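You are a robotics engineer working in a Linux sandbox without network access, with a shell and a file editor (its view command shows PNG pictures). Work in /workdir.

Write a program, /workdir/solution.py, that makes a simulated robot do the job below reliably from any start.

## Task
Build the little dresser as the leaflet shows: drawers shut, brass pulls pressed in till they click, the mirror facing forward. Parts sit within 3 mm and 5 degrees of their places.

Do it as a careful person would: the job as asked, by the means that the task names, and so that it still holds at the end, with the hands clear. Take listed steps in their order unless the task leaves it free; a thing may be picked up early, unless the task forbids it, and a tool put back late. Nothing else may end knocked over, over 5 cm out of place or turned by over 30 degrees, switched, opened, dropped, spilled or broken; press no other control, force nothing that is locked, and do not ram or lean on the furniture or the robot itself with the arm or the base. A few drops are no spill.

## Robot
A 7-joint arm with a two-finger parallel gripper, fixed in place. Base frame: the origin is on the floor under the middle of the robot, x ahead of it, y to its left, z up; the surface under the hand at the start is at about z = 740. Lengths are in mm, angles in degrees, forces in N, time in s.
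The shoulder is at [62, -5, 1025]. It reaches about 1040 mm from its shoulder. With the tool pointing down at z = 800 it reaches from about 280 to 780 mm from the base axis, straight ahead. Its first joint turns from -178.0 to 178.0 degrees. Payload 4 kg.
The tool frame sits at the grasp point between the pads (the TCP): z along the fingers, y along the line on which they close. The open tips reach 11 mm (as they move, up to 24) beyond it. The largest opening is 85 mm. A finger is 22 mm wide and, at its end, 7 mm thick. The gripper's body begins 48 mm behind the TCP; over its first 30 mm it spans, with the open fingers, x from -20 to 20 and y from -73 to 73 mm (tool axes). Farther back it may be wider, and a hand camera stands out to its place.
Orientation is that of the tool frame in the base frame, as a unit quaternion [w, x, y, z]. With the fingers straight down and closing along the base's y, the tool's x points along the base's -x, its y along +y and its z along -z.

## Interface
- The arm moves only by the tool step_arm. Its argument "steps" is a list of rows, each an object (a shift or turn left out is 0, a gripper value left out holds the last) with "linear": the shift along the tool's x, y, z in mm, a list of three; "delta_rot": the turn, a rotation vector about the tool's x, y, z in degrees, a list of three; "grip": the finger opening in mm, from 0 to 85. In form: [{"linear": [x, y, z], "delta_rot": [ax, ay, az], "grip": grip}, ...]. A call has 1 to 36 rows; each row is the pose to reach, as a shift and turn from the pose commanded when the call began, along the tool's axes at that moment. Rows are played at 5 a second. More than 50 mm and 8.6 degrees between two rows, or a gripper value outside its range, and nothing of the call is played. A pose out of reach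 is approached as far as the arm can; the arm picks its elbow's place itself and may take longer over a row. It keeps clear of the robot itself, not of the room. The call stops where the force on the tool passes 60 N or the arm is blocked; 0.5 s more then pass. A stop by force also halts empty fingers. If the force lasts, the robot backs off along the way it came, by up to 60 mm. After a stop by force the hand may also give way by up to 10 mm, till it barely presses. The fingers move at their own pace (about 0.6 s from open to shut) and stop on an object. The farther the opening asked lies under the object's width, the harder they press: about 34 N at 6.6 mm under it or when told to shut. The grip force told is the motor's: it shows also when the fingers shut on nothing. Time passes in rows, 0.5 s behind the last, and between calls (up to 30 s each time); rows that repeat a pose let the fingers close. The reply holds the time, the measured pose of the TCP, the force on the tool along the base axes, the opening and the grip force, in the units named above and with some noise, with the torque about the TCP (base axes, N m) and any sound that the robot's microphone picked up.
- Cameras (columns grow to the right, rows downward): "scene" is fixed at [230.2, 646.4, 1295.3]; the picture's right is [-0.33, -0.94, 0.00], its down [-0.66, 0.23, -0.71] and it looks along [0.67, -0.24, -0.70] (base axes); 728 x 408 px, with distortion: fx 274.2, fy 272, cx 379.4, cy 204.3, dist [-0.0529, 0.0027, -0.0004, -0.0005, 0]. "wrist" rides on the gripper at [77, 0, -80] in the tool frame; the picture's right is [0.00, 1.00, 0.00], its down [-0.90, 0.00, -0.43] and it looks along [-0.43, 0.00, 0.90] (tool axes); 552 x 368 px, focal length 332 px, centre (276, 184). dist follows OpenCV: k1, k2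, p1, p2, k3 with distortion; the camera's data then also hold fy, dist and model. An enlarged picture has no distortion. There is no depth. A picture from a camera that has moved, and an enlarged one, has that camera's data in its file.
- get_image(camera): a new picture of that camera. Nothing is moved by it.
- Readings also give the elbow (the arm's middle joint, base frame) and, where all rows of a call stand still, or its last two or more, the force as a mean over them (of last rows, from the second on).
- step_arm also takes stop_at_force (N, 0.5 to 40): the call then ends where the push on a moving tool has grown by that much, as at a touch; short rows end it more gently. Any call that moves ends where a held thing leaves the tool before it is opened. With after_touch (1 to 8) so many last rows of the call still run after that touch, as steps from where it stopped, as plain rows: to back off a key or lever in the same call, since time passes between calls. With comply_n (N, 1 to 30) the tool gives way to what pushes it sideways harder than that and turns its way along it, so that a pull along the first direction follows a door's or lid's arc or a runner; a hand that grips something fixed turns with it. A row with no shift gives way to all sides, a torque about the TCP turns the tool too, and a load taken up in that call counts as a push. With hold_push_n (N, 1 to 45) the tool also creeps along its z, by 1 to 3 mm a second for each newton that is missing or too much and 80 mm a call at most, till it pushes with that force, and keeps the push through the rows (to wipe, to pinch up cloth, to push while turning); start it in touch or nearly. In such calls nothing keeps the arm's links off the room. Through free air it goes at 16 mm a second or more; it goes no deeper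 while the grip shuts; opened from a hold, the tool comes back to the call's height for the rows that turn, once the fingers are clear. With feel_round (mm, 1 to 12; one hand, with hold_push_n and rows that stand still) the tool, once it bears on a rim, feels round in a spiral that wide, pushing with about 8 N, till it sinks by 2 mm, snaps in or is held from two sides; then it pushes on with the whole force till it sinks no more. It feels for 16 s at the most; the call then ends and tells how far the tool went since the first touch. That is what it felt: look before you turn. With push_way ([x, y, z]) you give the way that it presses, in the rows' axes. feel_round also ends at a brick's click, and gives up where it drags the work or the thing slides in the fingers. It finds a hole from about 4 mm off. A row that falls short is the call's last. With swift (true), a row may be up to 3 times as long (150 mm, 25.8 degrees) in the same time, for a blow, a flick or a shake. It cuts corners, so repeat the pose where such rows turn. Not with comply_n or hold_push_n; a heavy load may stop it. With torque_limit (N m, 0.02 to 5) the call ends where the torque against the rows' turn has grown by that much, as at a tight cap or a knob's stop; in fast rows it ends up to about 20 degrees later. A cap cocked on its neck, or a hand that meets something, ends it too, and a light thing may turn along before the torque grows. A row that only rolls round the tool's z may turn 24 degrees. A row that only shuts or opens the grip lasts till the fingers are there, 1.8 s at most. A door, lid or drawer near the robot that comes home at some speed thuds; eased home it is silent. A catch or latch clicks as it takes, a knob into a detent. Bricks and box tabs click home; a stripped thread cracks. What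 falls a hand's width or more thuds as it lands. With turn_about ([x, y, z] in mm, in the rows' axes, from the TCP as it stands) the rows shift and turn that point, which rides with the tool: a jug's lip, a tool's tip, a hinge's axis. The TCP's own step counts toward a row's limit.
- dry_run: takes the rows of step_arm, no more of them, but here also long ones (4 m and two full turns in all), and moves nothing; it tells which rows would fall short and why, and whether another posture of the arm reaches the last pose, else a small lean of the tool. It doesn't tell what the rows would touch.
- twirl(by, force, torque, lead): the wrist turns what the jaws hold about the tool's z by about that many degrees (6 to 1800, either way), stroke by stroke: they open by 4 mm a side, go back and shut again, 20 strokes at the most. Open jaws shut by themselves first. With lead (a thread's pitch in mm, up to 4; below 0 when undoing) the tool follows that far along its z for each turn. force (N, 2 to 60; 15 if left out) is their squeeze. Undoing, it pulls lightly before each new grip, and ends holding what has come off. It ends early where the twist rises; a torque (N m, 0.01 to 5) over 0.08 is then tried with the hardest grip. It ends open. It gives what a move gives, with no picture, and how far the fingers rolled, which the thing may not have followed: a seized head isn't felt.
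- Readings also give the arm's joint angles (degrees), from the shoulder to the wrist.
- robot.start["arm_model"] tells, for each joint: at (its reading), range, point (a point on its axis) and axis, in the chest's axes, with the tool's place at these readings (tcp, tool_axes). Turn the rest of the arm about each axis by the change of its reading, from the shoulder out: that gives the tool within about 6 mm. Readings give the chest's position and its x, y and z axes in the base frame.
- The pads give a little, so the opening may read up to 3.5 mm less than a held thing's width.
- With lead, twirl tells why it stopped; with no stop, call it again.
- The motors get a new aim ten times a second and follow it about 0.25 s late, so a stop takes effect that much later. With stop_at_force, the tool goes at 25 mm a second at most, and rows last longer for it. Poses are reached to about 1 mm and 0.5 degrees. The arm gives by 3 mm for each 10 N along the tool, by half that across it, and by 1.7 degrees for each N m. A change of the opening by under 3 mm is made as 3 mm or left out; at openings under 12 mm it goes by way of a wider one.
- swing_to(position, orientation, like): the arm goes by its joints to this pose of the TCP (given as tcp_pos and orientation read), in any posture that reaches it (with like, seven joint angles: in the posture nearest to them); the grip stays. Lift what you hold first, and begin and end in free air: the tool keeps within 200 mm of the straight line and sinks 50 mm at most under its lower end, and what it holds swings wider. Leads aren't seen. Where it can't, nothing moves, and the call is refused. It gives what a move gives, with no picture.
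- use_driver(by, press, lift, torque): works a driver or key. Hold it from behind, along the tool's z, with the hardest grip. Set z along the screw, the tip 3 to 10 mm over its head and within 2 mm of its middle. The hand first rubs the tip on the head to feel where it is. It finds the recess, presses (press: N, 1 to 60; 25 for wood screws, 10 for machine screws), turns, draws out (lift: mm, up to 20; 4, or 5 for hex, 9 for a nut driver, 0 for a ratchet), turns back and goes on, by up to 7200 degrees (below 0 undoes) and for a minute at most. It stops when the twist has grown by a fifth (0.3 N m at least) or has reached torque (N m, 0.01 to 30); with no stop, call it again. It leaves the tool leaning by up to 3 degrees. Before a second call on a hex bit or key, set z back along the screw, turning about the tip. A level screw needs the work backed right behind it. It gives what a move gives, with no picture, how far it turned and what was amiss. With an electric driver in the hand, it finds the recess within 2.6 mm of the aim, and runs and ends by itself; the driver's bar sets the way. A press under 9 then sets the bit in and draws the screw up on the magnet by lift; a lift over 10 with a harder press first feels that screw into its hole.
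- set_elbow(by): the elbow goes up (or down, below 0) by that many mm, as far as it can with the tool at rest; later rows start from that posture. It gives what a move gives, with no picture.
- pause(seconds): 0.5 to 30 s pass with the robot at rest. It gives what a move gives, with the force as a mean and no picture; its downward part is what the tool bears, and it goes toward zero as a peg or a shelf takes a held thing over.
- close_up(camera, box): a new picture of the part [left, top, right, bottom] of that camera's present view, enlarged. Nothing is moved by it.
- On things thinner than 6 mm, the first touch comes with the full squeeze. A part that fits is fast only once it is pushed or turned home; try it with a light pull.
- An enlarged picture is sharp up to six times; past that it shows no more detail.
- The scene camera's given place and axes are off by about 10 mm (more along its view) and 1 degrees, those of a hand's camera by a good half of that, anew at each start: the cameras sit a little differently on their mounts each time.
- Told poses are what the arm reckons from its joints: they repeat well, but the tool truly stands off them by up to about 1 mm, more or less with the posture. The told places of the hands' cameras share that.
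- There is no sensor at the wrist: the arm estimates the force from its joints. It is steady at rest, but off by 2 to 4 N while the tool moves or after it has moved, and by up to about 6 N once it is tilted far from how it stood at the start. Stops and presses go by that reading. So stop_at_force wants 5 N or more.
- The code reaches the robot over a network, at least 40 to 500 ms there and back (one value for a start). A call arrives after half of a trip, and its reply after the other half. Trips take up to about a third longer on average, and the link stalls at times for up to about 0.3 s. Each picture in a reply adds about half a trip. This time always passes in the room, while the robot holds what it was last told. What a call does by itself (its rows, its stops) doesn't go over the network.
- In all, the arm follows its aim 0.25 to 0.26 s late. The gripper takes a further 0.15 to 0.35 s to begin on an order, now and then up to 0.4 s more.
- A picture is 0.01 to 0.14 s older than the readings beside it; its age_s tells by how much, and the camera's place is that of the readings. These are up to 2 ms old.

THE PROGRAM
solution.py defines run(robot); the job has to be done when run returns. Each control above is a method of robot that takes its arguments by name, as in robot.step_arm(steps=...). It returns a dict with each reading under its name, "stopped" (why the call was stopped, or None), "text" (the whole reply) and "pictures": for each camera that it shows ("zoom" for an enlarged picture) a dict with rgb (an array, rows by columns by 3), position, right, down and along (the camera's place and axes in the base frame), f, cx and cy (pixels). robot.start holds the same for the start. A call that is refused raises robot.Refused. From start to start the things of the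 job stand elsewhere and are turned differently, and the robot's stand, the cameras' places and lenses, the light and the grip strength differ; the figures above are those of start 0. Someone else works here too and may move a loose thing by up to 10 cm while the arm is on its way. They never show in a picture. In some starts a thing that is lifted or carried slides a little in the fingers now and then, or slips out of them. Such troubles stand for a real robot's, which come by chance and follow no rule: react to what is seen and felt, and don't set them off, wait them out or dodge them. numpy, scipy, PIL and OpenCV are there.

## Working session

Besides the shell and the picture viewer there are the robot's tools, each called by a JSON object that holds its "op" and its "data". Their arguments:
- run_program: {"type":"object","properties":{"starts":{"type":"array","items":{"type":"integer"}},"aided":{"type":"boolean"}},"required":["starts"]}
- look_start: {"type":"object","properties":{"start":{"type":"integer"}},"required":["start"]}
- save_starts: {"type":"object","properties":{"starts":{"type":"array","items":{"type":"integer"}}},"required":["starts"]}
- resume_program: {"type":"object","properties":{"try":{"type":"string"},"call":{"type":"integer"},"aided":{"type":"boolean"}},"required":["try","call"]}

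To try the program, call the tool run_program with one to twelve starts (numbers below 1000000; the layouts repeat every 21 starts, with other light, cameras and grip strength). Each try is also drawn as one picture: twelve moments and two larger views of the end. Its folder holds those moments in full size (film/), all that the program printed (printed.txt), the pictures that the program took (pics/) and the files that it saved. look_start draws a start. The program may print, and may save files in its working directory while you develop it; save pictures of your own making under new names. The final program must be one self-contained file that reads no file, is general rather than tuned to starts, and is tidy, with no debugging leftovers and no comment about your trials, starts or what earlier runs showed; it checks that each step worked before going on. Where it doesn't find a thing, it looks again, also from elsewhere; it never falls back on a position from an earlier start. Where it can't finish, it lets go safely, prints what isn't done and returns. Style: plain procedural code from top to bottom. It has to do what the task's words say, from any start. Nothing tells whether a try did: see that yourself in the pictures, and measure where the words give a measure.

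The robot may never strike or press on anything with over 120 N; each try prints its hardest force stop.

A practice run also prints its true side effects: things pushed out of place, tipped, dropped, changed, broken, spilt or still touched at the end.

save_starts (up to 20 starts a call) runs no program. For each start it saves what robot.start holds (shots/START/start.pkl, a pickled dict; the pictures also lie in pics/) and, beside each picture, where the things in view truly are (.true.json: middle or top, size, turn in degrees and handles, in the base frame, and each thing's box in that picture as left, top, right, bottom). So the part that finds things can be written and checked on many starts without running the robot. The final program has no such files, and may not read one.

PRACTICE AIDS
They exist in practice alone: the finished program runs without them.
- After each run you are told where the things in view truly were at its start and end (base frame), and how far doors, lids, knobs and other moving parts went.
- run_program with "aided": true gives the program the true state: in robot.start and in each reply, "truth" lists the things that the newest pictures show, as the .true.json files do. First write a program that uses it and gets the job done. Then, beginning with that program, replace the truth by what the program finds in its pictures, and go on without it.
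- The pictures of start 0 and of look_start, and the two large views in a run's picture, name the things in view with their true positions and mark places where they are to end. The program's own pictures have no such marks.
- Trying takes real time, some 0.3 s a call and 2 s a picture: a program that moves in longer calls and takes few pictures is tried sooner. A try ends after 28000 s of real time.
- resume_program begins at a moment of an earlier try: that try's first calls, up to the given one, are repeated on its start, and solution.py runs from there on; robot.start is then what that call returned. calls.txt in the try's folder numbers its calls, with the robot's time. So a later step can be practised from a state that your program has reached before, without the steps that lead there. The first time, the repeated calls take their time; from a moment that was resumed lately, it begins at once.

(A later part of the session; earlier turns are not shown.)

```bash
cd /workdir; cat src/f_plan.py
```

```text
# ---------------------------------------------------------------- holds

HOVER = 75


def hold_of(tool, width, opening, cost):
    """The tool's pose in a part's frame, how thick the part is there, and the hold's drawbacks."""
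    return SimpleNamespace(tool=tool, width=width, opening=opening, cost=cost)


def top_holds(width, opening, spot, heading, alongs, leans, foot=None):
    """Holds from above, from either end of a part.

    The camera should see the part's near `foot`: how far out and how high that is, and how far
    out the camera has to be for it.
    """
    found = []
    for end, along, lean in product((0, 180), alongs, leans):
        tool = shift(x=along, z=spot[2]) @ downward(0, lean)
        cost = 0.08 * abs(along) + 0.12 * abs(lean)
        if foot:
            camera = tool @ MOUNT
            _, down, ahead = apply(inverse(camera), (foot[0], 0, foot[1]))
            cost += min(max(foot[2] - camera[0, 3], 0)
                        + 2 * max(-np.degrees(down / ahead) - 27, 0), 20)
        found.append(hold_of(shift(*spot[:2]) @ turn(z=heading + end) @ tool, width, opening, cost))
    return found


def pull_holds():
    """Holds on a pull's head in which the pads end just behind the pin and just over the table."""
    found = []
    for lean in (20, 24, 28, 32):
        tool = downward(-90, -lean)
        fore, rear = apply(tool, [(-11, 0, tips(16)), (11, 0, tips(16))])
        found.append(hold_of(shift(y=-1.2 - fore[1], z=-7 - rear[2]) @ tool, 16, 26, 0.4 * lean - 8))
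    return found


def handling(holds, lift, hosts, looks, way=(0, 0, 1), turns=((0, 0, 0),)):
    """How a part is put in.

    It comes free of its stand after `lift`.  `hosts` tells which parts take it in, and at which
    of its points.  It goes home against `way`, with a look at each of the distances in `looks`,
    the last just before it enters.  It sits the same after each of the `turns`.
    """
    return SimpleNamespace(holds=holds, lift=lift, hosts=hosts, looks=looks, way=np.array(way),
                           turns=[turn(*by) for by in turns])


LEANS = range(-40, 41, 5)
EITHER_WAY = ((0, 0, 0), (0, 0, 180))
SIDE = handling(top_holds(10, 26, (0, 4, 128), 90, range(-20, 31, 10), LEANS, (60, 0, 78)),
                14, {"plinth": (0, 0, 0)}, (50, 19))
HANDLING = {
    "left side": SIDE, "right side": SIDE,
    "back": handling(top_holds(6, 34, (0, 0, 120), 0, range(20, 61, 10), LEANS, (89.5, 0, 107)),
                     14, {"left side": (-89.5, 0, 128), "right side": (89.5, 0, 128)}, (168, 133),
                     turns=EITHER_WAY),
    "drawer": handling(top_holds(9, 25, (0, -4.5, 35), 0, range(-20, 21, 10), LEANS[3:-3], (80, 32, 0)),
                       40, {"left side": (-85, 0, 16), "right side": (85, 0, 16)}, (109, 109), (0, -1, 0)),
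    "top": handling(top_holds(22, 40, (0, 0, 46), 0, (0,), (0,)),
                    20, {"left side": (-90, 0, 4), "right side": (90, 0, 4)}, (42, 12)),
    "pull": handling(pull_holds(), 10, {"drawer": (0, 0, 0)}, (30, 12), (0, -1, 0),
                     [(0, roll, 0) for roll in (0, -20, 20, -40, 40)]),
    "post": handling(top_holds(12, 26, (0, 0, 92), 90, (0,), LEANS, (7.5, 0, 30)),
                     12, {"top": (0, 0, 12)}, (48, 17), turns=EITHER_WAY),
    "mirror": handling(top_holds(8, 30, (0, 0, 100), 0, range(0, 46, 9), LEANS, (66, 0, 84)),
                       14, {"post 1": (-70, 0, 70), "post 2": (70, 0, 70)}, (104, 75, 19)),
}


def side_pinches(inward):
    return [(-5, 5, -56, 64, 0, 133, 0), (-5, 5, -38, 38, 128, 133, 1),
            (*sorted((5 * inward, 12 * inward)), -53.5, 47, 37, 84, 2)]


# Where else the fingers can pinch a part: boxes, each with the axis along which they close.
PINCHES = {
    "left side": side_pinches(1), "right side": side_pinches(-1),
    "back": [(-89.5, 89.5, -3, 3, 0, 127, 1)],
    "drawer": [(-93.7, 93.7, -9, 0, 0, 40, 1), (-78, 78, 97, 103, 4, 32, 1),
               (-84, -78, 0, 97, 4, 32, 0), (78, 84, 0, 97, 4, 32, 0)],
    "top": [(-40, 40, -11, 11, 20, 34, 1), (-105.8, 105.8, -69, 69, 0, 20, 2)],
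    "pull": [(-8, 8, -13, -1, -1.6, 1.6, 0), (-2.5, 2.5, -14, 8, -2.5, 2.5, 1)],
    "post": [(-6, 6, -6, 6, 35, 83, 0), (-6, 6, -6, 6, 35, 80, 1)],
    "mirror": [(-61, 61, -4, 4, 0, 100, 1), (-79, -61, -3, 3, 56, 68, 2), (61, 79, -3, 3, 56, 68, 2)],
}


@cache
def hand_corners(opening):
    return np.concatenate([list(product(*box[:6].reshape(3, 2))) for box in hand_boxes(opening)])


def pinches(name, frame):
    """All sorts of holds by which the fingers could take a part as it lies."""
    around = joined(solids(frame, boxes_of(name)), obstacles(without=[name]))
    found = []
    for *box, axis in PINCHES[kind_of(name)]:
        low, high = np.reshape(box, (3, 2)).T
        width = high[axis] - low[axis]
        opening = min(width + 14, 85)
        site = pose((low + high) / 2, ((0, 0, 90), (0, 0, 0), (90, 0, 0))[axis])
        half = np.abs((high - low) @ site[:3, :3]) / 2
        face = (np.arange(1500)[:, None] * (0.7549, 0, 0.5698) % 1 * 2 - 1) * half * (1, 0, 1)
        corners = hand_corners(width)
        for angle, flip in product(range(0, 360, 8), (0, 180)):
            base = site @ turn(y=angle) @ turn(z=flip)
            if (frame @ base)[2, 2] > -0.2:
                continue
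            x, _, z = apply(inverse(base) @ site, face).T
            weight = apply(inverse(base), middle_of(name))[::2]
            lowest = apply(frame @ base, corners)[:, 2].min() - state.table
            options = []
            for side, depth in product(np.linspace(x.min() - 7, x.max() + 7, 15), (4, 6, 9, 13, 18, 24)):
                strip = np.abs(x - side) < 11
                tip = z[strip].min() + depth if strip.any() else -999
                covered = strip & (z < tip) & (z > tip - 34)
                area = 4 * half[0] * half[2] * covered.mean()
                step = np.array([side, 0, tip - tips(width)])
                if area > 15 and lowest + (frame @ base)[2, :3] @ step > 0.8:
                    patch = np.array([x[covered].mean(), z[covered].mean()])
                    rim = min(11 - abs(patch[0] - side), tip - patch[1])
                    options.append(hold_of(base @ shift(*step), width, opening, 150 / area + 12 / rim
                                           + 0.7 * np.linalg.norm(patch - weight) / np.sqrt(area)))
            if options:
                tools = np.array([frame @ hold.tool for hold in options])
                gaps = np.minimum(*(clearance(tools, hand_boxes(by), around) for by in (opening, width + 4)))
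                for hold, gap in zip(options, gaps):
                    hold.cost += 3 * max(1.5 - gap, 0)
                found += sorted((hold for hold, gap in zip(options, gaps) if gap > 0.4),
                                key=lambda hold: hold.cost)[:7:2]
    return found


# ---------------------------------------------------------------- places

STEPS = ("right side", "left side", "back", "drawer 1", "drawer 2", "drawer 3", "top",
         "pull 1", "pull 2", "pull 3", "post 1", "post 2", "mirror")

SLOTS = [pose((x, 0, 6), (0, 0, yaw)) for x in (96, 32, -32, -96) for yaw in (0, 180)]
HOLES = [pose((x, 0, 4), (0, 0, yaw)) for x in (-25, 25) for yaw in (0, 90, 180, 270)]
SIDE_RESTS = ("rack", SLOTS, [(turn(), 0), (turn(x=-90), 25), (turn(x=180), 45)])

# Where a part can be set down, and how it can be turned there, with the cost of that.
RESTS = {
    "left side": SIDE_RESTS, "right side": SIDE_RESTS,
    "back": ("rack", SLOTS, [(turn(z=90) @ turn(y=by), 25 * (by % 180 > 0)) for by in (0, 90, 180, 270)]),
    "mirror": ("rack", SLOTS, [(turn(z=90) @ turn(y=by), cost)
                               for by, cost in ((0, 0), (72.2, 25), (-72.2, 25), (180, 45))]),
    "post": ("post holder", HOLES, [(turn(), 0)]),
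    "drawer": (None, None, [(turn(), 0), *((turn(y=90 * side) @ turn(z=-5.4 * side), 40) for side in (-1, 1))]),
    "top": (None, None, [(turn(), 0)]),
    "pull": (None, None, [(turn(y=roll), 0) for roll in (0, 180)]),
}


def stand_of(name):
    """The thing that the part waits in or sits on, or else the part itself."""
    return next((stand for stand, riders in state.riders.items() if name in riders), name)


def move_to_stand(name, stand, frame):
    """Notes that a part has left the stand that it was in, and where it is now."""
    state.riders.get(stand_of(name), {}).pop(name, None)
    if stand:
        state.riders[stand][name] = None
    note(name, frame)


def straightened(name):
    """A part's pose between the fingers: one that leans a little in its stand stands up."""
    stance = state.stances.get(name)
    return state.poses[name] if stance is None else upright(state.poses[name] @ inverse(stance)) @ stance


def tidied(name, frame):
    """Of the poses in which a back or a pull looks just the same, the most upright one."""
    middle = shift(*middle_of(name) * (1, 0, 1))
    step = {"back": 180, "pull": 0.5}.get(kind_of(name), 360)
    return max((frame @ middle @ turn(y=by) @ inverse(middle) for by in np.arange(0, 360, step)),
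               key=lambda same: same[2, 2])


def hosts_of(name):
    hosts = HANDLING[kind_of(name)].hosts
    return {name.replace("pull", host) if host == "drawer" else host: at for host, at in hosts.items()}


def place_of(name):
    """Where a part belongs, going by where the parts that take it in truly stand."""
    place = upright(state.poses["plinth"]) @ PLACES[name]
    points = np.array([apply(inverse(place) @ state.poses[host] @ inverse(PLACES[host]) @ PLACES[name], at)
                       for host, at in hosts_of(name).items()])
    miss = (points - list(hosts_of(name).values())).mean(0)
    miss[2] = state.table + 22 + PLACES[name][2, 3] - place[2, 3] if "pull" in name else miss[2]
    return place @ pose(miss, (0, 0, bearing(points[-1] - points[0])))


def on_way_in(name, out):
    """The part's pose `out` mm before its place; a drawer floats midway between its runners."""
    return place_of(name) @ shift(*(out * HANDLING[kind_of(name)].way + (0, 0, 2.2 * ("drawer" in name))))


def lane_of(name):
    """The part's poses on its way in, from the first look on; a drawer comes down into its lane."""
    frames = [on_way_in(name, out) for out in np.linspace(HANDLING[kind_of(name)].looks[0], 0, 5)]
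    return np.array([shift(z=60) @ frames[0]] * ("drawer" in name) + frames)


def free_spots(name, stance):
    """Some roomy places on the table, not far from a part, where it can stand in this way."""
    hull = cv2.convexHull(np.float32(state.outline))
    low, high = state.outline.min(0), state.outline.max(0)
    frames = np.array([pose((x, y, state.table), (0, 0, yaw)) for x, y, yaw in product(
        np.arange(low[0], high[0], 35), np.arange(low[1], high[1], 35), range(0, 360, 30))])
    corners = corners_of(name, stance)
    frames = frames[[all(cv2.pointPolygonTest(hull, tuple(point[:2]), True) > 10
                         for point in apply(frame, 0.3 * corners)) for frame in frames]]
    others = obstacles(without=[name, "table"])
    if "drawer 3" not in state.riders["plinth"]:
        lane = upright(state.poses["plinth"]) @ shift(y=-120)
        others = joined(others, solids(lane, np.array(block(-100, 100, -60, 60, -20, 100, GREY))))
    room = clearance(frames, np.c_[corners.min(0) - 40, corners.max(0) + 40].reshape(1, 6), others) + 40
    worth = room - np.linalg.norm(frames[:, :3, 3] - middle_of(name, state.poses[name]), axis=1) / 15
    worth[room < 12] = -np.inf
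    chosen = []
    while len(chosen) < 70 and worth.max() > -np.inf:
        distance = np.linalg.norm(frames[:, :3, 3] - frames[worth.argmax(), :3, 3], axis=1)
        chosen += list(frames[(distance == 0) & (worth > -np.inf)])
        worth[distance < 80] = -np.inf
    return chosen


def rests_of(name):
    """The places where a part can be set down, in groups by how it is turned there."""
    stand, sockets, turns = RESTS[kind_of(name)]
    others = obstacles(without=[name])
    groups, spots = [], None
    for rotation, cost in turns:
        points = np.concatenate([apply(rotation, list(product(*box[:6].reshape(3, 2))))
                                 for box in boxes_of(name)])
        stance = shift(0, -middle_of(name, rotation)[1], -points[:, 2].min()) @ rotation
        if stand:
            spots = [upright(state.poses[stand]) @ socket for socket in sockets]
            room = clearance(shift(z=3) @ spots @ stance, boxes_of(name), others)
        else:
            spots = spots if spots and not cost else free_spots(name, stance)
            room = np.full(len(spots), 3)
        groups.append([SimpleNamespace(stand=stand, stance=stance, frame=spot @ stance,
                                       merit=-cost - 2 * max(2 - gap, 0), upright=not cost)
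                       for spot, gap in zip(spots, room) if gap > 0.3])
    return [group for group in groups if group]


# ---------------------------------------------------------------- planning

HOPELESS = -150


def picking(name, frame, hold):
    """The tool's poses above a part, on it, and with the part lifted."""
    tool = frame @ hold.tool
    return [tool @ shift(z=-HOVER), tool, shift(z=HANDLING[kind_of(name)].lift + 20) @ tool]


def merit_of(tools, hold, others):
    """How easily and how clear of the other things the hand gets to these poses; 0 at best."""
    ease = posture(*tools)[1]
    if ease < 1:
        return ease - 200
    room = min(clearance(np.array(tools), hand_boxes(hold.opening), others).min(),
               clearance(tools[1], hand_boxes(hold.width), others)[0])
    return min(ease, 12) - 12 + 2 * (min(room, 5) - 5) - 200 * (room < 0.3)


def ways_in(name, source):
    """The holds and turns with which a part can be put into its place, best first."""
    how = HANDLING[kind_of(name)]
    others, own = obstacles(without=[source, *in_the_way(name)]), solids(np.eye(4), boxes_of(name))
    lane = lane_of(name)
    found = []
    for hold, spin in product(how.holds, how.turns):
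        tools = lane @ spin @ hold.tool
        if clearance(hold.tool, hand_boxes(0)[-1:], own)[0] > 3:
            merit = merit_of([*tools, tools[-1] @ shift(z=-HOVER)], hold, others)
            found.append(SimpleNamespace(merit=merit - hold.cost - 6 * abs(spin[0, 2]), hold=hold, spin=spin))
    return sorted(found, key=lambda way: -way.merit)


def straight_plan(name, frame, ways, others):
    """The best way to take a part from this pose straight to its place."""
    best = SimpleNamespace(merit=-999)
    for way in ways:
        if way.merit < max(best.merit, HOPELESS):
            break
        merit = way.merit + merit_of(picking(name, frame, way.hold), way.hold, others)
        if merit > best.merit:
            best = SimpleNamespace(merit=merit, hold=way.hold, spin=way.spin, rest=None)
    return best


def detour(name, ways=None, hold=None):
    """The best way to set a part down so that it can then be taken in one of these ways.

    With a hold, the part is in the fingers already.
    """
    frame = state.poses[name] if hold else straightened(name)
    others = obstacles(without=[name])
    takes = [(0, hold)] if hold else [
        (merit_of(picking(name, frame, one), one, others) - one.cost, one)
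        for one in pinches(name, frame) + ([] if "pull" in name else HANDLING[kind_of(name)].holds)]
    pairs = []
    for rests in rests_of(name):
        if not rests[0].upright and np.allclose(rests[0].stance, state.stances.get(name, 0)):
            continue
        for rest in rests if ways else ():
            rest.merit += (straight_plan(name, tidied(name, rest.frame), ways, others) if rest.upright
                           else ways[0]).merit
        rests.sort(key=lambda rest: -rest.merit)
        for merit, one in takes:
            tools = np.array([frame, rests[0].frame]) @ one.tool
            leans = np.degrees(np.arccos(-0.999 * tools[:, 2, 2]))
            if (merit > HOPELESS and leans[1] < 88
                    and apply(tools[1], hand_corners(one.width))[:, 2].min() > state.table + 0.3):
                pairs.append((merit - 5 - leans @ leans / 700, one, rests))
    best = SimpleNamespace(merit=-999)
    pairs.sort(key=lambda pair: -pair[0] - pair[2][0].merit)
    for count, (merit, one, rests) in enumerate(pairs):
        if count > 12 and best.merit > pairs[0][0] + pairs[0][2][0].merit - 10 - count / 10:
            break
        for rest in rests:
            if merit + rest.merit > max(best.merit, HOPELESS):
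                total = merit + rest.merit + merit_of(picking(name, rest.frame, one), one, others)
                if total > best.merit:
                    best = SimpleNamespace(merit=total, hold=one, rest=rest)
    return best


def lane_gaps(name):
    """How far each of the things that stand free is from a part on its way in."""
    lane, built = lane_of(name), ["plinth", *state.riders["plinth"]]
    return {other: clearance(lane, boxes_of(name), solids(frame, boxes_of(other))).min()
            for other, frame in state.poses.items() if other not in built and other != state.held}


def in_the_way(name):
    """The loose parts that have to be set aside before this one can go in."""
    return [other for other, gap in lane_gaps(name).items()
            if gap < 6 and other in STEPS and stand_of(other) == other]


def like_parts(name):
    return [part for part in STEPS if kind_of(part) == kind_of(name) and stand_of(part) != "plinth"]


def give_name(name, source):
    """Swaps the names of two like parts."""
    for table in (state.poses, state.stances, *state.riders.values()):
        table.update({b: table.pop(a) for a, b in {name: source, source: name}.items() if a in table})


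def plan(name):
    """Which part to move next on the way to having this one in its place, and how."""
    blocking = in_the_way(name)
    sources = like_parts(name)
    sources = ([part for part in sources if part in blocking]
               or [part for part in sources if part not in state.stances] or sources)
    for other in blocking:
        if other != sources[0]:
            aside = detour(other)
            if aside.merit > HOPELESS or lane_gaps(name)[other] < 2.5:
                return other, aside
    ways = ways_in(name, sources[0])
    plans = [(part, straight_plan(part, straightened(part), ways, obstacles(without=[part])))
             for part in sources]
    if max(one.merit for _, one in plans) < ways[0].merit - 20:
        for part in sources:
            plans.append((part, detour(part, ways)))
            if plans[-1][1].merit > ways[0].merit - 40:
                break
    source, best = max(plans, key=lambda entry: entry[1].merit)
    give_name(name, source)
    return name, best


def choose_front():
    """The plinth is the same from both sides: makes that one the front which suits the arm."""
    poses, riders = state.poses, state.riders
    merits = {}
    for flip in (0, 180):
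        state.poses, state.riders = deepcopy((poses, riders))
        note("plinth", poses["plinth"] @ turn(z=flip))
        merits[flip] = 0
        for name in STEPS:
            ways, blocking = ways_in(name, name), in_the_way(name)
            gap = min(gap for other, gap in lane_gaps(name).items() if other not in blocking)
            merits[flip] += min(gap - 8, 0) - 200 * (gap < 2) + max(
                ways[0].merit - 20, straight_plan(name, straightened(name), ways, obstacles([name])).merit)
            merits[flip] -= 15 * (name == "drawer 1") * max(len(blocking) - any("drawer" in b for b in blocking), 0)
            move_to_stand(name, "plinth", place_of(name))
    state.poses, state.riders = poses, riders
    note("plinth", poses["plinth"] @ turn(z=max(merits, key=merits.get)))
    return merits
```

```bash
cd /workdir; cat src/g_job.py
```

```text
# ---------------------------------------------------------------- measuring at close range

# How far a part may sit off its place in the dresser, or in its stand: shifts, then turns.
PLAY = {"left side": (0.4, 0.4, 0.2, 0.1, 0.5, 0.3), "right side": (0.4, 0.4, 0.2, 0.1, 0.5, 0.3),
        "back": (0.5, 0.4, 0.3, 0.3, 0.1, 0.2), "drawer": (0.8, 0.6, 0.4, 0.2, 0.1, 0.3),
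        "top": (0.5, 0.5, 0.3, 0.1, 0.1, 0.3), "pull": (0.3, 0.5, 0.3, 0.3, 0.3, 0.3),
        "post": (0.3, 0.3, 0.2, 1.5, 1.5, 1), "mirror": (1.5, 0.5, 0.3, 2, 0.2, 0.4)}
STOCK_PLAY = {"left side": (0.6, 2, 0.3, 0.2, 1, 0.4), "right side": (0.6, 2, 0.3, 0.2, 1, 0.4),
              "back": (3, 1, 0.3, 4, 0.1, 0.6), "mirror": (3, 1, 0.3, 3, 0.1, 0.6),
              "post": (0.5, 0.5, 0.2, 2, 2, 1.5)}


def zoom_on(view, points, margin=15):
    """An enlarged view of these points."""
    pixels = pixels_of(view, points)
    size = np.array(view.free.shape[::-1], float)
    low, high = np.clip(pixels.min(0) - margin, 0, size), np.clip(pixels.max(0) + margin, 0, size)
    half = size * np.clip(((high - low) / size).max(), 0.25, 0.6) / 2
    middle = np.clip((low + high) / 2, half, size - half)
    return look(box=list(np.r_[middle - half, middle + half]))


def brass_share(name, frame, view):
    """How much of a pull at this pose shows as brass."""
    points = apply(frame, SKINS["pull"][0])
    at = pixel_index(view, pixels_of(view, 0.8 * points + 0.2 * middle_of(name, frame)))
    return view.colours[at][view.free[at], BRASS].sum() / max(view.free[at].sum(), 100)


def sight_pull(name, view):
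    """Measures a pull that lies in its pocket or on the table; tells whether it is there."""
    frame = state.poses[name]
    if stand_of(name) == name:
        spread = (6, 3, 0, 0, 0, 10) if name in state.stances else (1.5, 1.5, 0.3, 1, 0, 3)
        frame = fit_pull(name, frame, [zoom_on(view, corners_of(name, frame), 40)], spread)[0]
        note(name, frame)
    return brass_share(name, frame, view) > 0.5


def sight_stock(name):
    """Measures a waiting part from above it; tells whether it is still about where it was."""
    stand, kind = stand_of(name), kind_of(name)
    views = [look()]
    if stand != name and not refine(stand, views):
        if not find_again(stand):
            raise Trouble(f"the {stand} is not to be found")
        return False
    if kind == "pull":
        there = sight_pull(name, views[0])
    elif stand == name and name in state.stances and state.stances[name][2, 2] > 0.99:
        there = refine(name, views)
        if not there and find_again(name):
            return False
    else:
        views.append(zoom_on(views[0], corners_of(name, state.poses[name])))
        spread = STOCK_PLAY[kind] if stand != name and state.stances[name][2, 2] > 0.99 else (
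            (1, 1, 1, 0.6, 0.6, 0.6) if name not in state.stances else (2.5, 2.5, 2.5, 2, 2, 2))
        frame, share, _ = fit(name, state.poses[name], views, spread)
        there = share > 0.4
        note(name, frame)
    if not there:
        lose(name, state.poses[name])
        raise Trouble(f"the {name} is not where it was")
    return True


def sight_dresser(name, views):
    """Measures the dresser, and the parts that are to take this one in."""
    frame, share, _ = fit("plinth", state.poses["plinth"], views, (1.5, 1.5, 0.5, 0.15, 0.15, 0.7))
    if share < 0.3:
        raise Trouble("the dresser is not where it was")
    note("plinth", frame)
    for host in hosts_of(name):
        if host != "plinth":
            note(host, fit(host, state.poses[host], views, PLAY[kind_of(host)])[0])


def nearest_foot(name, view):
    """The lowest of the held part's edge points that the view shows."""
    points = apply(state.poses[name], EDGES[kind_of(name)][0] + EDGES[kind_of(name)][2])
    points = points[view.free[pixel_index(view, pixels_of(view, points))]
                    & (cast(camera_of(view)[:3, 3], points, {name: state.poses[name]})[0] > 0.999)]
    return points[points[:, 2] < points[:, 2].min(initial=1e6) + 10]


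def pull_slip(frame, view):
    """How far the held pull shows above this pose, going by the lower rim of its face."""
    heights = np.arange(-7, 7, 0.05)
    points = apply(frame, [[(x, -13.5, z - 7.2) for x in (-0.6, 0, 0.6)] for z in heights])
    brass = view.colours[(*pixel_index(view, pixels_of(view, points)), BRASS)].mean(1)
    return heights[np.cumsum(brass - 0.7).argmin()]


def sight_held(name, thorough):
    """Measures how the part sits in the fingers; gives the views.

    A thorough look also finds it where it has slid or turned between the pads.
    """
    views = [look()]
    tool = views[0].tool
    if kind_of(name) == "pull":
        if not thorough:
            slip = pull_slip(tool @ state.taken, zoom_on(views[0], corners_of(name, state.poses[name])))
            if abs(slip) > 1.5:
                raise Trouble(f"the {name} has slid in the fingers")
            state.grasp = state.taken @ shift(z=slip)
        return views
    pads = tool @ shift(z=8)
    droop = 1.2 if kind_of(name) == "drawer" else 0.3
    if thorough:
        along = np.cross(tool[:3, 1], (0, 0, 1))
        starts = [shift(*(aside * along - (0, 0, down))) @ tool
                  for down, aside in product((0, 5, 10, 15, 20), (0, -5, 5))]
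        starts += [pads @ turn(y=by) @ inverse(pads) @ tool for by in (-8, -5, -2.5, 2.5, 5, 8)]
        frames = [fit(name, start @ state.taken, views, (2, 0.7, 2 if i else 0.6, droop, 0.5, 0.3), pads)[0]
                  for i, start in enumerate(starts)]
        best = np.argmax([proof(name, frame, views[0]) + 2.5 * (i == 0) for i, frame in enumerate(frames)])
        if best or apart(tool @ state.taken, frames[0])[0] > 2:
            state.taken = centred(inverse(tool) @ frames[best], state.hold)
            state.poses[name] = tool @ state.taken
    foot = nearest_foot(name, views[0])
    if kind_of(name) not in BULKY and len(foot):
        views.append(zoom_on(views[0], foot, 60))
    frame, share, _ = fit(name, tool @ state.taken, views, (1.2, 0.7, 0.6, droop, 0.5, 0.3), pads)
    state.grasp, state.poses[name] = inverse(tool) @ frame, frame
    if not thorough and share < state.share - 0.1:
        return sight_held(name, True)
    state.share = share
    return views


# ---------------------------------------------------------------- handling the parts

BULKY = ("drawer", "top")
NUDGES = ((0, 0), (0, 0), (0, -1.5), (0, 1.5), (1.3, -0.7), (-1.3, -0.7), (1.3, 0.7), (-1.3, 0.7))


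def go_to(goal, *later):
    if not travel(goal, *later):
        raise Trouble("no clear way for the arm")


def centred(grasp, hold):
    """The grasp nearest to this one in which the part lies flat between the pads, as in the hold."""
    miss = offset(np.eye(4), grasp @ hold.tool)
    return pose((miss[0], state.pad_middle, miss[2]), miss[3:] * (0, 1, 0)) @ inverse(hold.tool)


def take(name, hold):
    """Takes a part up; tells whether it was still about where the hold was planned for."""
    grip(max(60, hold.opening))
    planned = picking(name, straightened(name), hold)
    go_to(*planned)
    if not sight_stock(name) or apart(planned[1], straightened(name) @ hold.tool)[0] > 10:
        return False
    above, on, lifted = picking(name, straightened(name), hold)
    grip(hold.opening)
    if creep(on @ shift(z=-20), 8, pace=5) > 2.5 or creep(on, 7) > 2.5:
        slide(above)
        raise Trouble(f"the fingers were stopped on their way to the {name}")
    if abs(grip(0) - hold.width + 1) > 3:
        grip(hold.opening)
        slide(above)
        raise Trouble(f"the fingers missed the {name}")
    state.grasp = state.taken = centred(inverse(measured()) @ straightened(name), hold)
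    move_to_stand(name, None, state.poses[name])
    state.held, state.hold = name, hold
    if creep(shift(z=lifted[2, 3] - on[2, 3]) @ state.aim, 20, pace=4) > 3:
        raise Trouble(f"the {name} does not come free")
    return True


def let_go(name, stand):
    """Opens the fingers and draws the hand back."""
    state.held = None
    move_to_stand(name, stand, measured() @ state.grasp)
    grip(state.hold.opening)
    creep(state.aim @ shift(z=-HOVER), 12, pace=5)


def wriggle(name, pose_at, start, end, way, swing):
    """Feeds the held part in slowly, swinging it a little to all sides; tells whether it went."""
    middle = shift(*middle_of(name))
    tools = []
    for i, out in enumerate(np.arange(start, end, -0.125)):
        aside = np.zeros(3)
        aside[way == 0] = swing * np.sin(2 * np.pi * i / np.array([11, 8]))
        wobble = pose(aside, (0, 0, 0.55 * np.sin(2 * np.pi * i / 6.3)))
        tools.append(pose_at(out) @ middle @ wobble @ inverse(middle) @ inverse(state.grasp))
    return follow(tools, stop_at_force=7)


def set_down(name, rest):
    """Brings the held part to a resting place and lets go."""
    spot = inverse(state.poses[rest.stand]) @ rest.frame if rest.stand else None
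    depth = HANDLING[kind_of(name)].lift if rest.stand else 0

    def pose_at(out):
        return shift(z=out) @ (upright(state.poses[rest.stand]) @ spot if rest.stand else rest.frame)

    def tool(out):
        return pose_at(out) @ inverse(state.grasp)

    go_to(tool(depth + 35), tool(0))
    for attempt in range(4):
        if kind_of(name) != "pull":
            views = sight_held(name, True)
            if rest.stand:
                refine(rest.stand, views)
        if creep(tool(depth + 5), 6, pace=4) < 2 or not rest.stand:
            if attempt:
                wriggle(name, lambda out: pose_at(out), depth + 2, depth - 4, np.array([0, 0, 1]), attempt / 2)
            if creep(tool(-2.5), 5, pace=1) < 7 or not rest.stand:
                slide(shift(z=0.7) @ state.aim)
                let_go(name, rest.stand)
                frame = shift(z=pose_at(0)[2, 3] - state.poses[name][2, 3]) @ state.poses[name]
                note(name, tidied(name, frame))
                state.stances[name] = rest.stance @ inverse(frame) @ state.poses[name]
                return
        slide(tool(depth + 12), 3)
    raise Trouble(f"the {name} could not be set down")


def still_out(name):
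    """How far the held part still is from its place, along its way in."""
    return (inverse(place_of(name)) @ measured() @ state.grasp)[:3, 3] @ HANDLING[kind_of(name)].way


def press_home(name, tool):
    """Pushes the held pull into its hole; tells whether it clicked."""
    creep(tool(-1), 8, pace=1.5)
    for out in range(-3, -12, -2):
        if "snap" in state.sounds or still_out(name) > 5 or np.linalg.norm(state.reply["wrist_force"]) > 14:
            break
        slide(tool(out), 2)
    return "snap" in state.sounds


def push_home(name, tool):
    """Pushes the held part home; tells whether it got there.

    A wide part that meets something at one end turns between the pads before any force is felt.
    """
    if kind_of(name) in ("back", "top", "mirror"):
        before = state.grasp
        creep(tool(max(HANDLING[kind_of(name)].looks[-1] - 21, -1.5)), 7, pace=1.5)
        sight_held(name, True)
        if abs(offset(inverse(before), inverse(state.grasp))[4]) > 1.8:
            return False
    return creep(tool(-2.5), 8, pace=2) < 6


def put_in(name, chosen):
    """Brings the held part to its place, pushes it home and lets go."""
    how = HANDLING[kind_of(name)]
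    aside = np.zeros(3)

    def pose_at(out):
        return on_way_in(name, out) @ shift(*aside) @ chosen.spin

    def tool(out):
        return pose_at(out) @ inverse(state.grasp)

    def sight(thorough):
        views = sight_held(name, thorough)
        if kind_of(name) not in BULKY:
            sight_dresser(name, views)

    go_to(*(lane_of(name) @ chosen.spin @ inverse(state.grasp)))
    sight(True)
    for out in how.looks[1:]:
        if creep(tool(out), 6, pace=3) > 2:
            raise Trouble(f"the {name} met something on its way in")
        sight(False)
    state.sounds = ""
    for attempt, aside[how.way == 0] in enumerate(NUDGES):
        mouth = how.looks[-1] - 5
        creep(tool(mouth + 3), 7)
        if attempt or kind_of(name) in ("back", "mirror"):
            wriggle(name, pose_at, mouth + 2, mouth - 3.5, how.way, 1.0 if attempt else 0.3)
        if (press_home if kind_of(name) == "pull" else push_home)(name, tool):
            return let_go(name, "plinth")
        slide(state.aim @ state.grasp @ inverse(chosen.spin) @ shift(*(how.looks[-1] - still_out(name)) * how.way)
              @ chosen.spin @ inverse(state.grasp), 3)
        sight(True)
    slide(tool(how.looks[0]), 3)
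    raise Trouble(f"the {name} does not go into its place")


def check(name):
    """Looks whether a part that was let go sits in its place."""
    views = [look()]
    note(name, place_of(name))
    sight_dresser(name, views)
    if kind_of(name) == "pull":
        share = brass_share(name, place_of(name), views[0])
    else:
        frame, share, _ = fit(name, place_of(name), views, np.maximum(PLAY[kind_of(name)], 0.7))
        note(name, frame)
    if share < 0.45:
        lose(name, state.poses[name])
        raise Trouble(f"the {name} does not show in its place")


# ---------------------------------------------------------------- the job

def prepare():
    """Finds the kit, and how the camera sits on the hand."""
    state.white = white_of(state.robot.start["pictures"]["wrist"]["rgb"])
    views = survey()
    calibrate()
    for name in LOOSE[1:]:
        if name in state.poses:
            refine(name, [best_view(middle_of(name, state.poses[name]), views)], (6, 6, 0.5, 0.1, 0.1, 1.5))
    state.outline = np.concatenate([corners_of(name, frame)[:, :2] for name, frame in state.poses.items()])
    choose_front()


def preview(name):
    """Measures the dresser from near the pose in which a bulky part will hide it."""
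    above = (place_of(name) @ (shift(z=60) if name == "top" else shift(y=35, z=100))
             @ ways_in(name, name)[0].hold.tool)
    sight_dresser(name, views_from([shift(z=up) @ above for up in (30, 0, 60)], 1))


def withdraw():
    """Draws the hand out from among the things, by the roomiest way."""
    if not state.held:
        grip(max(state.reply["gripper_width"], 30))
    others = obstacles()
    if room_along(state.aim[None], others)[0] < 25:
        ways = [-state.aim[:3, 2], np.array([0, 0, 1]), -state.poses["plinth"][:3, 1]]
        paths = [np.array([shift(*far * way) @ state.aim for far in (5, 10, 20, 35, 50)]) for way in ways]
        creep(max(paths, key=lambda path: np.minimum(room_along(path, others), 10).sum())[-1], 15, pace=4)


def recover():
    """Empties the hand, finds what is missing, and measures the things on the table anew."""
    withdraw()
    if state.held:
        look()
        chosen = detour(state.held, hold=hold_of(inverse(state.grasp), state.hold.width, state.hold.opening, 0))
        if chosen.merit < HOPELESS:
            raise Trouble(f"there is no place to set the {state.held} down")
        set_down(state.held, chosen.rest)
    for name in list(state.lost):
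        seek(name)
    views = views_of("plinth", state.poses["plinth"], 450, 2)
    if not refine("plinth", views, (6, 6, 0.5, 0.1, 0.1, 3)) and not find_again("plinth"):
        raise Trouble("the dresser is not to be found")


def advance(name):
    """Makes one move towards having a part in its place."""
    part, chosen = plan(name)
    if chosen.merit < HOPELESS:
        raise Trouble(f"there is no way to take the {part}")
    if kind_of(name) in BULKY and not chosen.rest:
        preview(name)
    if take(part, chosen.hold):
        if chosen.rest:
            set_down(part, chosen.rest)
        else:
            put_in(name, chosen)
            check(name)


def build(name):
    """Gets a part into its place, trying anew after a mishap."""
    troubled = False
    for _ in range(12):
        try:
            if troubled:
                recover()
            troubled = False
            advance(name)
            if stand_of(name) == "plinth":
                return
        except Trouble as trouble:
            print(f"At the {name}: {trouble}.")
            troubled = True
    raise Trouble(f"the {name} could not be put in")


def run(robot):
    begin(robot)
    prepare()
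    for name in STEPS:
        build(name)
```

```bash
cd /workdir; cat dev/wrap.py dev/mk.py dev/x1.py dev/t_drop.py dev/ed.py dev/lib.py
```

```text
# ================================================================ development wrapper
import base64, pickle, sys, time, traceback, zlib, os
np.set_printoptions(precision=2, suppress=True, linewidth=200)
D = SimpleNamespace(calls=0, pending=[], n=0, truth={}, out=open("trace.txt", "w"), step="prep", t0=time.time())
def say(*a):
    print(*a, file=D.out, flush=True)
def dev_overlay(view, items):
    im = cv2.resize((255 * (view.rgb[:, :, ::-1] / 255.) ** .75).astype(np.uint8), None, fx=2, fy=2, interpolation=cv2.INTER_CUBIC)
    for name, frame in items.items():
        l = edge_lines(name, items, view, 5)
        if not l or not len(l.seen): continue
        gap, w = nearest_edges(l, 1.5)
        tol = 2.2 * np.hypot(0.5, 0.25 * view.focus / l.seen[:, 2])
        for p, g, ww, b, t in zip(l.pixels, gap, w, l.border, tol):
            ok = abs(g) < t and ww > (.15 if b else .08)
            cv2.circle(im, tuple(np.rint(((p + .5) * 2 - .5) * 8).astype(int)), 10, ((0, 255, 0) if b else (255, 255, 0)) if ok else ((0, 0, 255) if b else (255, 0, 255)), -1, cv2.LINE_AA, 3)
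    return im
def snapshot():
    return deepcopy({k: v for k, v in vars(state).items() if k not in ("robot", "reply")} | {"reply": {k: v for k, v in state.reply.items() if k not in ("pictures", "truth", "arm_model")}})
def flush():
    for tag, shot, view, before in D.pending:
        if D.step != "prep" and OVERLAYS:
            im = dev_overlay(view, {k: v for k, v in things_near(view.tool[:3, 3], 300).items() if k != "leaflet"})
            cv2.putText(im, tag, (5, 20), 0, 0.7, (0, 255, 255), 2)
            cv2.imwrite(f"o_{tag}.jpg", im)
        pickle.dump(dict(shot=shot, before=before, after=snapshot()), open(f"v_{tag}.pkl", "wb"))
    D.pending = []
class Proxy:
    def __init__(self, robot):
        self.real, self.start, self.Refused = robot, robot.start, robot.Refused
    def __getattr__(self, name):
        def call(**kw):
            if name not in ("get_image", "close_up"): flush()
            try:
                r = getattr(self.real, name)(**kw)
            except self.Refused as e:
                say("   refused", name, str(e)[:200]); raise
            D.calls += 1
            if name in ("get_image", "close_up"):
                D.shot = dict(list(r["pictures"].values())[0], truth=r.get("truth")); D.truth = r.get("truth") or []
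            else:
                extra = {k: v for k, v in r.items() if not k.startswith(("joints allow", "stopped in")) and k not in ("stopped", "text", "time", "tcp_pos", "orientation", "wrist_force", "ft_torque", "gripper_width", "grip_force", "joint angles", "mean force", "elbow", "pictures", "truth", "chest position", "chest axes")}
                last = kw["steps"][-1] if "steps" in kw else {}
                f = np.array(r["wrist_force"]); who = sys._getframe(1)
                while who.f_code.co_name in ("slide", "follow", "creep", "grip", "swing", "settle", "travel", "go_to"): who = who.f_back
                loud = r["stopped"] or extra or np.abs(f).max() > 3.5
                if name == "step_arm" or loud:
                    say(("!" if loud else " ") + f"#{D.calls} {who.f_code.co_name}", name if not last else f"g{last['grip']}" if "grip" in last else np.round(last["linear"], 1), "at", r["tcp_pos"], "F", np.round(f).astype(int), "w", r["gripper_width"], (r["stopped"] or "").replace("the force on the tool changed by as much as was asked", "touch")[:60].split(";")[0], extra or "")
            return r
        return call
TRUE = {"plinth": "dresser plinth", "left side": "left dresser side", "right side": "right dresser side", "back": "back panel", "drawer": "little drawer", "top": "dresser top", "post": "mirror post", "mirror": "framed mirror", "pull": "brass pull", "rack": "panel rack", "post holder": "post holder", "pull holder": "knob holder", "leaflet": "dresser leaflet"}
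def versus(name, frame):
    B = BOXES[kind_of(name)]; c = apply(frame, (B[:, 0:6:2].min(0) + B[:, 1:6:2].max(0)) / 2)
    ts = [t for t in D.truth if t["name"] == TRUE[kind_of(name)]]
    if not ts: return ""
    t = min(ts, key=lambda t: np.linalg.norm(c - t["centre"]))
    return "e " + " ".join(map(str, np.round([*((c - t['centre']) @ frame[:3, :3]), (bearing(frame[:3, 0]) - t['yaw'] + 90) % 180 - 90], 1))) + (f" tilt {t['tilt']}" if t['tilt'] % 90 else "")
real_look, real_fit = look, fit
def look(box=None):
    view = real_look(box); D.n += 1
    tag = f"{D.calls:04d}_{D.step.replace(' ', '')}_{sys._getframe(1).f_code.co_name}"
    D.pending.append((tag, D.shot, view, snapshot()))
    return view
def fit(name, frame, views, spread, pivot=None, **kw):
    r = real_fit(name, frame, views, spread, pivot, **kw)
    f = sys._getframe(1); who = f.f_code.co_name
    if who not in ("find", "<listcomp>", "locate") and not (who == "sight_held" and spread[0] == 2):
        p = frame if pivot is None else pivot
        say(f" v{D.calls} {name} {who[-6:]} {r[1]:.2f}/{sum(len(m[2]) for m in r[2])}", *np.round(offset(p, r[0] @ inverse(frame) @ p), 1), versus(name, r[0]))
    return r
def wrap(fn, before=None, after=None):
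    real = globals()[fn]
    def call(*a, **k):
        t = time.process_time(); b = before(*a, **k) if before else None
        r = real(*a, **k)
        if after: after(r, b, time.process_time() - t, *a, **k)
        return r
    globals()[fn] = call
def tilt(frame): return round(float(np.degrees(np.arccos(np.clip(frame[2, 2], -1, 1)))))
def hold_text(p):
    return "none" if p.merit < -900 else f"{p.merit:.0f} w{p.hold.width} tool {offset(np.eye(4), p.hold.tool).round()} " + (f"rest {p.rest.stand} {p.rest.frame[:3, 3].round()} tilt {tilt(p.rest.frame)}" if p.rest else "")
def checkpoint(*a):
    flush(); pickle.dump((D.step, D.calls, snapshot()), open(f"c_{D.calls:04d}_{sys._getframe(2).f_code.co_name}.pkl", "wb"))
wrap("plan", checkpoint, lambda r, b, t, n: say(f"-- plan #{D.calls} {r[0]}", hold_text(r[1]), f"{t:.0f}s"))
wrap("locate", None, lambda r, b, t, n, v, g=None: say(f"-- locate #{D.calls} {n} views {len(v)} at {middle_of(n, r[0]).round()} tilt {tilt(r[0])} share {r[1]:.2f} merit {r[2]:.1f}", versus(n, r[0]), f"{t:.0f}s"))
wrap("sight_held", lambda *a: state.taken, lambda r, b, t, n, th: None if b is state.taken else say("-- slid", n, offset(np.eye(4), state.taken @ inverse(b)).round(1)))
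wrap("sight_pull", None, lambda r, b, t, n, v: say(f" v{D.calls} {n} {r}", versus(n, state.poses[n])))
wrap("fit_pull", None, lambda r, b, t, n, f, v, s: len(v) > 1 or say(f" v{D.calls} fit_pull {r[1]:.2f}", offset(f, r[0]).round(1), versus(n, r[0])))
wrap("pull_slip", None, lambda r, b, t, f, v: say(f" v{D.calls} pull_slip {r:.2f}", versus("pull", f)))
wrap("recover", lambda: (checkpoint(), say(f"-- recover #{D.calls} lost {list(state.lost)} held {state.held}")))
wrap("brass_share", None, lambda r, b, t, *a: say(f"   brass {r:.2f}"))
real_print = print
def print(*a, file=None, **k):
    real_print(*a, file=file, **k)
    if file is None: real_print("##", *a, file=D.out, flush=True)
real_swing = swing
def swing(tool, joints):
    key = state.held and D.drops.get(state.held)
    if key and sys._getframe(3).f_code.co_name in ("put_in", "set_down"):
        how = key[0]
        if how[0] > 0:
            key[0] = (how[0] - 1, *how[1:])
        else:
            key.pop(0); by = offset(state.aim, tool); by *= min(1, how[1] / np.linalg.norm(by[:3]), 25 / np.linalg.norm(by[3:])); say("-- inject", how)
            rows = [{"linear": list(by[:3] * i / 5), "delta_rot": list(by[3:] * i / 5), "grip": 0 if i < 2 else 85} for i in range(1, 6)]
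            state.robot.step_arm(steps=rows + 3 * rows[-1:])
            heed(state.robot.step_arm(steps=4 * [{"grip": 0}]), state.aim)
    real_swing(tool, joints)
real_build = build
class Halt(Exception): pass
def build(name):
    flush(); D.step = name
    if name == STOP_AT: raise Halt()
    say(f"== {name} from call {D.calls}, real {time.time() - D.t0:.0f} s")
    real_build(name)
    say("   placed", name, offset(state.poses["plinth"] @ PLACES[name], state.poses[name]))
real_prepare = prepare
def prepare():
    if D.prep:
        keep = {k: getattr(state, k) for k in ("reply", "aim", "opening")}
        vars(state).update(D.prep); vars(state).update(keep)
        state.outline = np.concatenate([corners_of(name, frame)[:, :2] for name, frame in state.poses.items()])
        choose_front()
    else:
        real_prepare(); pickle.dump((None, 0, snapshot()), open("prep.pkl", "wb"))
    say("camera", offset(np.eye(4), state.camera_error))
real_run = run
def unpack(text): return pickle.loads(zlib.decompress(base64.b64decode(text)))
def run(robot):
    robot = Proxy(robot); D.drops = {}
    try:
        if RESUME:
            name, D.calls, snap = unpack(RESUME)
            vars(state).update(snap); state.robot = robot; D.drops = DROPS.get("resume", {})
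            if "experiment" in globals():
                D.step = name or "x"; experiment()
            else:
                D.step = name
                if state.lost or state.held: recover()
                for step in STEPS[STEPS.index(name):]: build(step)
        else:
            D.start, D.prep = unpack(PREP).get(tuple(np.round(robot.start["pictures"]["scene"]["position"])), (None, None))
            D.drops = DROPS.get(D.start, {})
            if "experiment" in globals():
                begin(robot); prepare(); experiment()
            else:
                real_run(robot)
    except Halt:
        pass
    except Exception as e:
        say(traceback.format_exc()); print("FAILED at", D.step, repr(e))
    flush(); print(f"calls {D.calls} real {time.time() - D.t0:.0f} s")
DROPS = {}
"""python3 dev/mk.py [resume=runs/X/s_name.pkl] [stop=name] [plain]"""
import sys,glob,base64,zlib,pickle
a=dict((x.split('=')+[''])[:2] for x in sys.argv[1:])
s=''.join(open(f).read().rstrip('\n')+'\n\n\n' for f in sorted(glob.glob('/workdir/src/*.py'))).rstrip('\n')+'\n'
if 'plain' not in a:
    r=None
    if 'resume' in a:
        b=open(a['resume'],'rb').read()
        if '/v_' in a['resume']:
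            import numpy; v=pickle.loads(b); b=pickle.dumps((None,int(a['resume'].split('/v_')[1][:4]),v[a.get('when','before')]))
        r=base64.b64encode(zlib.compress(b)).decode(); print('resume at call',pickle.loads(b)[1])
    s+=open('/workdir/dev/wrap.py').read()+f"RESUME = {r!r}\nSTOP_AT = {a.get('stop')!r}\nOVERLAYS = {'noov' not in a}\n"
    import json,os,numpy as np
    P={}
    for n in filter(None,a.get('prep','').split(',')):
        f=sorted(glob.glob(f'/workdir/runs/*_start{n}/prep.pkl')+glob.glob(f'/workdir/runs/019_start{n}/s_rightside.pkl'))[-1]
        P[tuple(np.round(json.load(open(os.path.dirname(f)+'/pics/000_scene.json'))['position']))]=(int(n),pickle.load(open(f,'rb'))[2])
    s+=f"PREP = {base64.b64encode(zlib.compress(pickle.dumps(P))).decode()!r}\n"
    if 'extra' in a: s+=open(a['extra']).read()
open('/workdir/solution.py','w').write(s); compile(s,'s','exec'); print(len(s.splitlines()),'lines')

JOBS = {1: [("right side", 60), ("pull 1", 60), ("top", 80)], 2: [("back", 60), ("post 1", 50), ("drawer 1", 60)],
        3: [("mirror", 60), ("pull 2", 100), ("drawer 2", 100)], 4: [("left side", 100), ("post 2", 100), ("top", 40)]}
def experiment():
    for name, far in JOBS[D.start]:
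        D.step = name; say("==", name, D.calls)
        try:
            others = obstacles(without=[name])
            if "pull" in name: hold = detour(name).hold
            else: hold = max(HANDLING[kind_of(name)].holds, key=lambda h: merit_of(picking(name, straightened(name), h), h, others) - h.cost)
            assert take(name, hold)
            D.drops = {name: [(0, far)]}
            def put_in():
                for up in (150, 200, 100):
                    for yaw in (0, 180, 90, 270):
                        if travel(shift(z=up) @ state.poses["plinth"] @ turn(z=yaw) @ inverse(state.grasp)): return
            put_in()
        except Trouble as t: print(t)
        troubled = True
        for i in range(5):
            try:
                if troubled: recover()
                troubled = False
                checkpoint(); t0 = time.process_time()
                chosen = detour(name); say("-- detour", D.calls, hold_text(chosen), round(time.process_time() - t0))
                if chosen.merit < HOPELESS: break
                if take(name, chosen.hold):
                    set_down(name, chosen.rest)
                    if chosen.rest.upright:
                        print("recovered", name); break
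            except Trouble as t:
                print(t); troubled = True
                if "not to be found" in str(t): state.lost.clear(); break
exec(open('/workdir/dev/lib.py').read())
def drop_cases(kinds,layouts=range(20)):
    for s in layouts:
        try: L=pickle.load(open(f'/workdir/dev/drops/{s}.pkl','rb'))
        except FileNotFoundError: continue
        for i,(s,name,part,snap) in enumerate(L):
            if any(k in part for k in kinds):
                vars(state).update(snap); yield s,i,name,part
def lie(part):
    F=state.poses[part]; up=F[2,:3]; a=np.abs(up).argmax()
    near=[n for n,f in state.poses.items() if n!=part and clearance(F,boxes_of(part),solids(f,boxes_of(n)))[0]<1.5]
    return f"{'+-'[int(up[a]<0)]}{'xyz'[a]}{np.degrees(np.arccos(min(abs(up[a]),1))):.0f} h{middle_of(part,F)[2]-740:.0f} r{np.linalg.norm((middle_of(part,F)-state.shoulder)[:2]):.0f} {','.join(n[:2]+n[-1] for n in near)}"
def chain(name,part):
    out=[]; worst=0
    for k in range(6):
        who,p=plan(name)
        if p.merit<HOPELESS: return out+[f'NONE{p.merit:.0f}'],False
        if not p.rest: return out+[f"{p.merit:.0f}"],True
        out.append(f"[{'' if who==part else who}{p.merit:.0f} w{p.hold.width:.0f}{'' if p.rest.upright else '*'}]")
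        move_to_stand(who,p.rest.stand,tidied(who,p.rest.frame)); state.stances[who]=p.rest.stance@inverse(p.rest.frame)@state.poses[who]
    return out,False
if __name__=='__main__':
    good=n=0
    for s,i,name,part in drop_cases(sys.argv[1].split(','),eval(sys.argv[2])):
        l=lie(part); t=time.time(); out,ok=chain(name,part); good+=ok; n+=1
        if not ok or len(sys.argv)>3: print(s,i,part,l,'|',*out,f'{time.time()-t:.0f}s',flush=True)
    print('good',good,'of',n)
def sub(path, *pairs):
    path='/workdir/'+path; s=open(path).read()
    for a,b in zip(pairs[::2],pairs[1::2]):
        assert s.count(a)==1,(path,s.count(a),a)
        s=s.replace(a,b)
    open(path,'w').write(s)
def redef(path,name,text):
    import re
    path='/workdir/'+path; s=open(path).read()
    m=re.search(r'^def %s\(.*?(?=^\S|\Z)'%name,s,re.S|re.M); assert m,name
    m2=re.compile(r'^(?=\S)',re.M).search(s,m.start()+1); end=m2.start() if m2 else len(s)
    open(path,'w').write(s[:m.start()]+(text.strip('\n')+'\n\n\n' if text else '')+s[end:])
import pickle,time,sys,glob
for f in sorted(glob.glob('/workdir/src/*.py')): exec(compile(open(f).read(),f,'exec'))
np.set_printoptions(precision=2,suppress=True,linewidth=190)
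PAL=np.array([(128,128,128),(0,200,0),(0,60,255),(120,200,240),(200,0,200),(0,255,255),(255,200,0)],np.float32)
def load(run,s):
    st=pickle.load(open(f'/workdir/shots/{s%21}/start.pkl','rb')); begin(SimpleNamespace(start=st))
    state.white=white_of(st['pictures']['wrist']['rgb'])
    L=pickle.load(open(f'/workdir/runs/{run}_start{s}/log.pkl','rb'))
    truth={}
    for l in L:
        for t in l['truth'] or []: truth[(t['name'],tuple(t['centre']))]=t
    return L,list(truth.values())
def overlay(view,items,sc=2):
    im=cv2.resize((255*(view.rgb[:,:,::-1]/255.)**.75).astype(np.uint8),None,fx=sc,fy=sc,interpolation=cv2.INTER_CUBIC)
    for name,frame in items:
        l=edge_lines(name,dict(items),view,5)
        if not l or not len(l.seen): continue
        gap,w=nearest_edges(l,1.5)
        for p,g,ww,b in zip(l.pixels,gap,w,l.border):
            ok=abs(g)<1.3 and ww>(.15 if b else .05)
            cv2.circle(im,tuple(np.rint(((p+.5)*sc-.5)*8).astype(int)),8,((0,255,0) if b else (255,255,0)) if ok else ((0,0,255) if b else (255,0,255)),-1,cv2.LINE_AA,3)
    return im
def tile(ims,n,out='/workdir/dev/g1.png'):
    ims=list(ims)
    while len(ims)%n: ims.append(ims[0]*0)
    cv2.imwrite(out,np.vstack([np.hstack(ims[i:i+n]) for i in range(0,len(ims),n)]))
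TRUE = {"plinth": "dresser plinth", "left side": "left dresser side", "right side": "right dresser side", "back": "back panel", "drawer": "little drawer", "top": "dresser top", "post": "mirror post", "mirror": "framed mirror", "pull": "brass pull", "rack": "panel rack", "post holder": "post holder", "pull holder": "knob holder", "leaflet": "dresser leaflet"}
def true_of(T,name,frame):
    c=middle_of(name,frame); ts=[t for t in T if t['name']==TRUE[kind_of(name)]]
    return min(ts,key=lambda t:np.linalg.norm(c-t['centre'])) if ts else None
def err(T,name,frame):
    t=true_of(T,name,frame)
    return ((middle_of(name,frame)-t['centre'])@frame[:3,:3]).round(1) if t else None
def loadv(f,when='before'):
    v=pickle.load(open(f,'rb')); vars(state).update(v[when]); return view_of(v['shot']),v['shot'].get('truth') or []
def vf(run,n): return glob.glob(f'/workdir/runs/{run}/v_{n:04d}_*')[0]
def loadc(f):
    step,n,snap=pickle.load(open(f,'rb')); vars(state).update(snap); return step
def crop(v,name,frame,size=300,dots=True,margin=25):
    p=pixels_of(v,corners_of(name,frame)); c=(p.min(0)+p.max(0))/2; h=np.ptp(p,axis=0).max()/2+margin; k=size/2/h
    M=np.array([[k,0,size/2-k*c[0]],[0,k,size/2-k*c[1]]])
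    im=cv2.warpAffine(np.uint8(255*(v.rgb[:,:,::-1]/255)**.7),M,(size,size),flags=cv2.INTER_CUBIC)
    l=dots and edge_lines(name,{**things_near(frame[:3,3]),name:frame},v,5)
    if l:
        for q in l.pixels: cv2.circle(im,tuple(np.rint(M@np.r_[q,1]).astype(int)),1,(255,255,0),-1)
    return im
```

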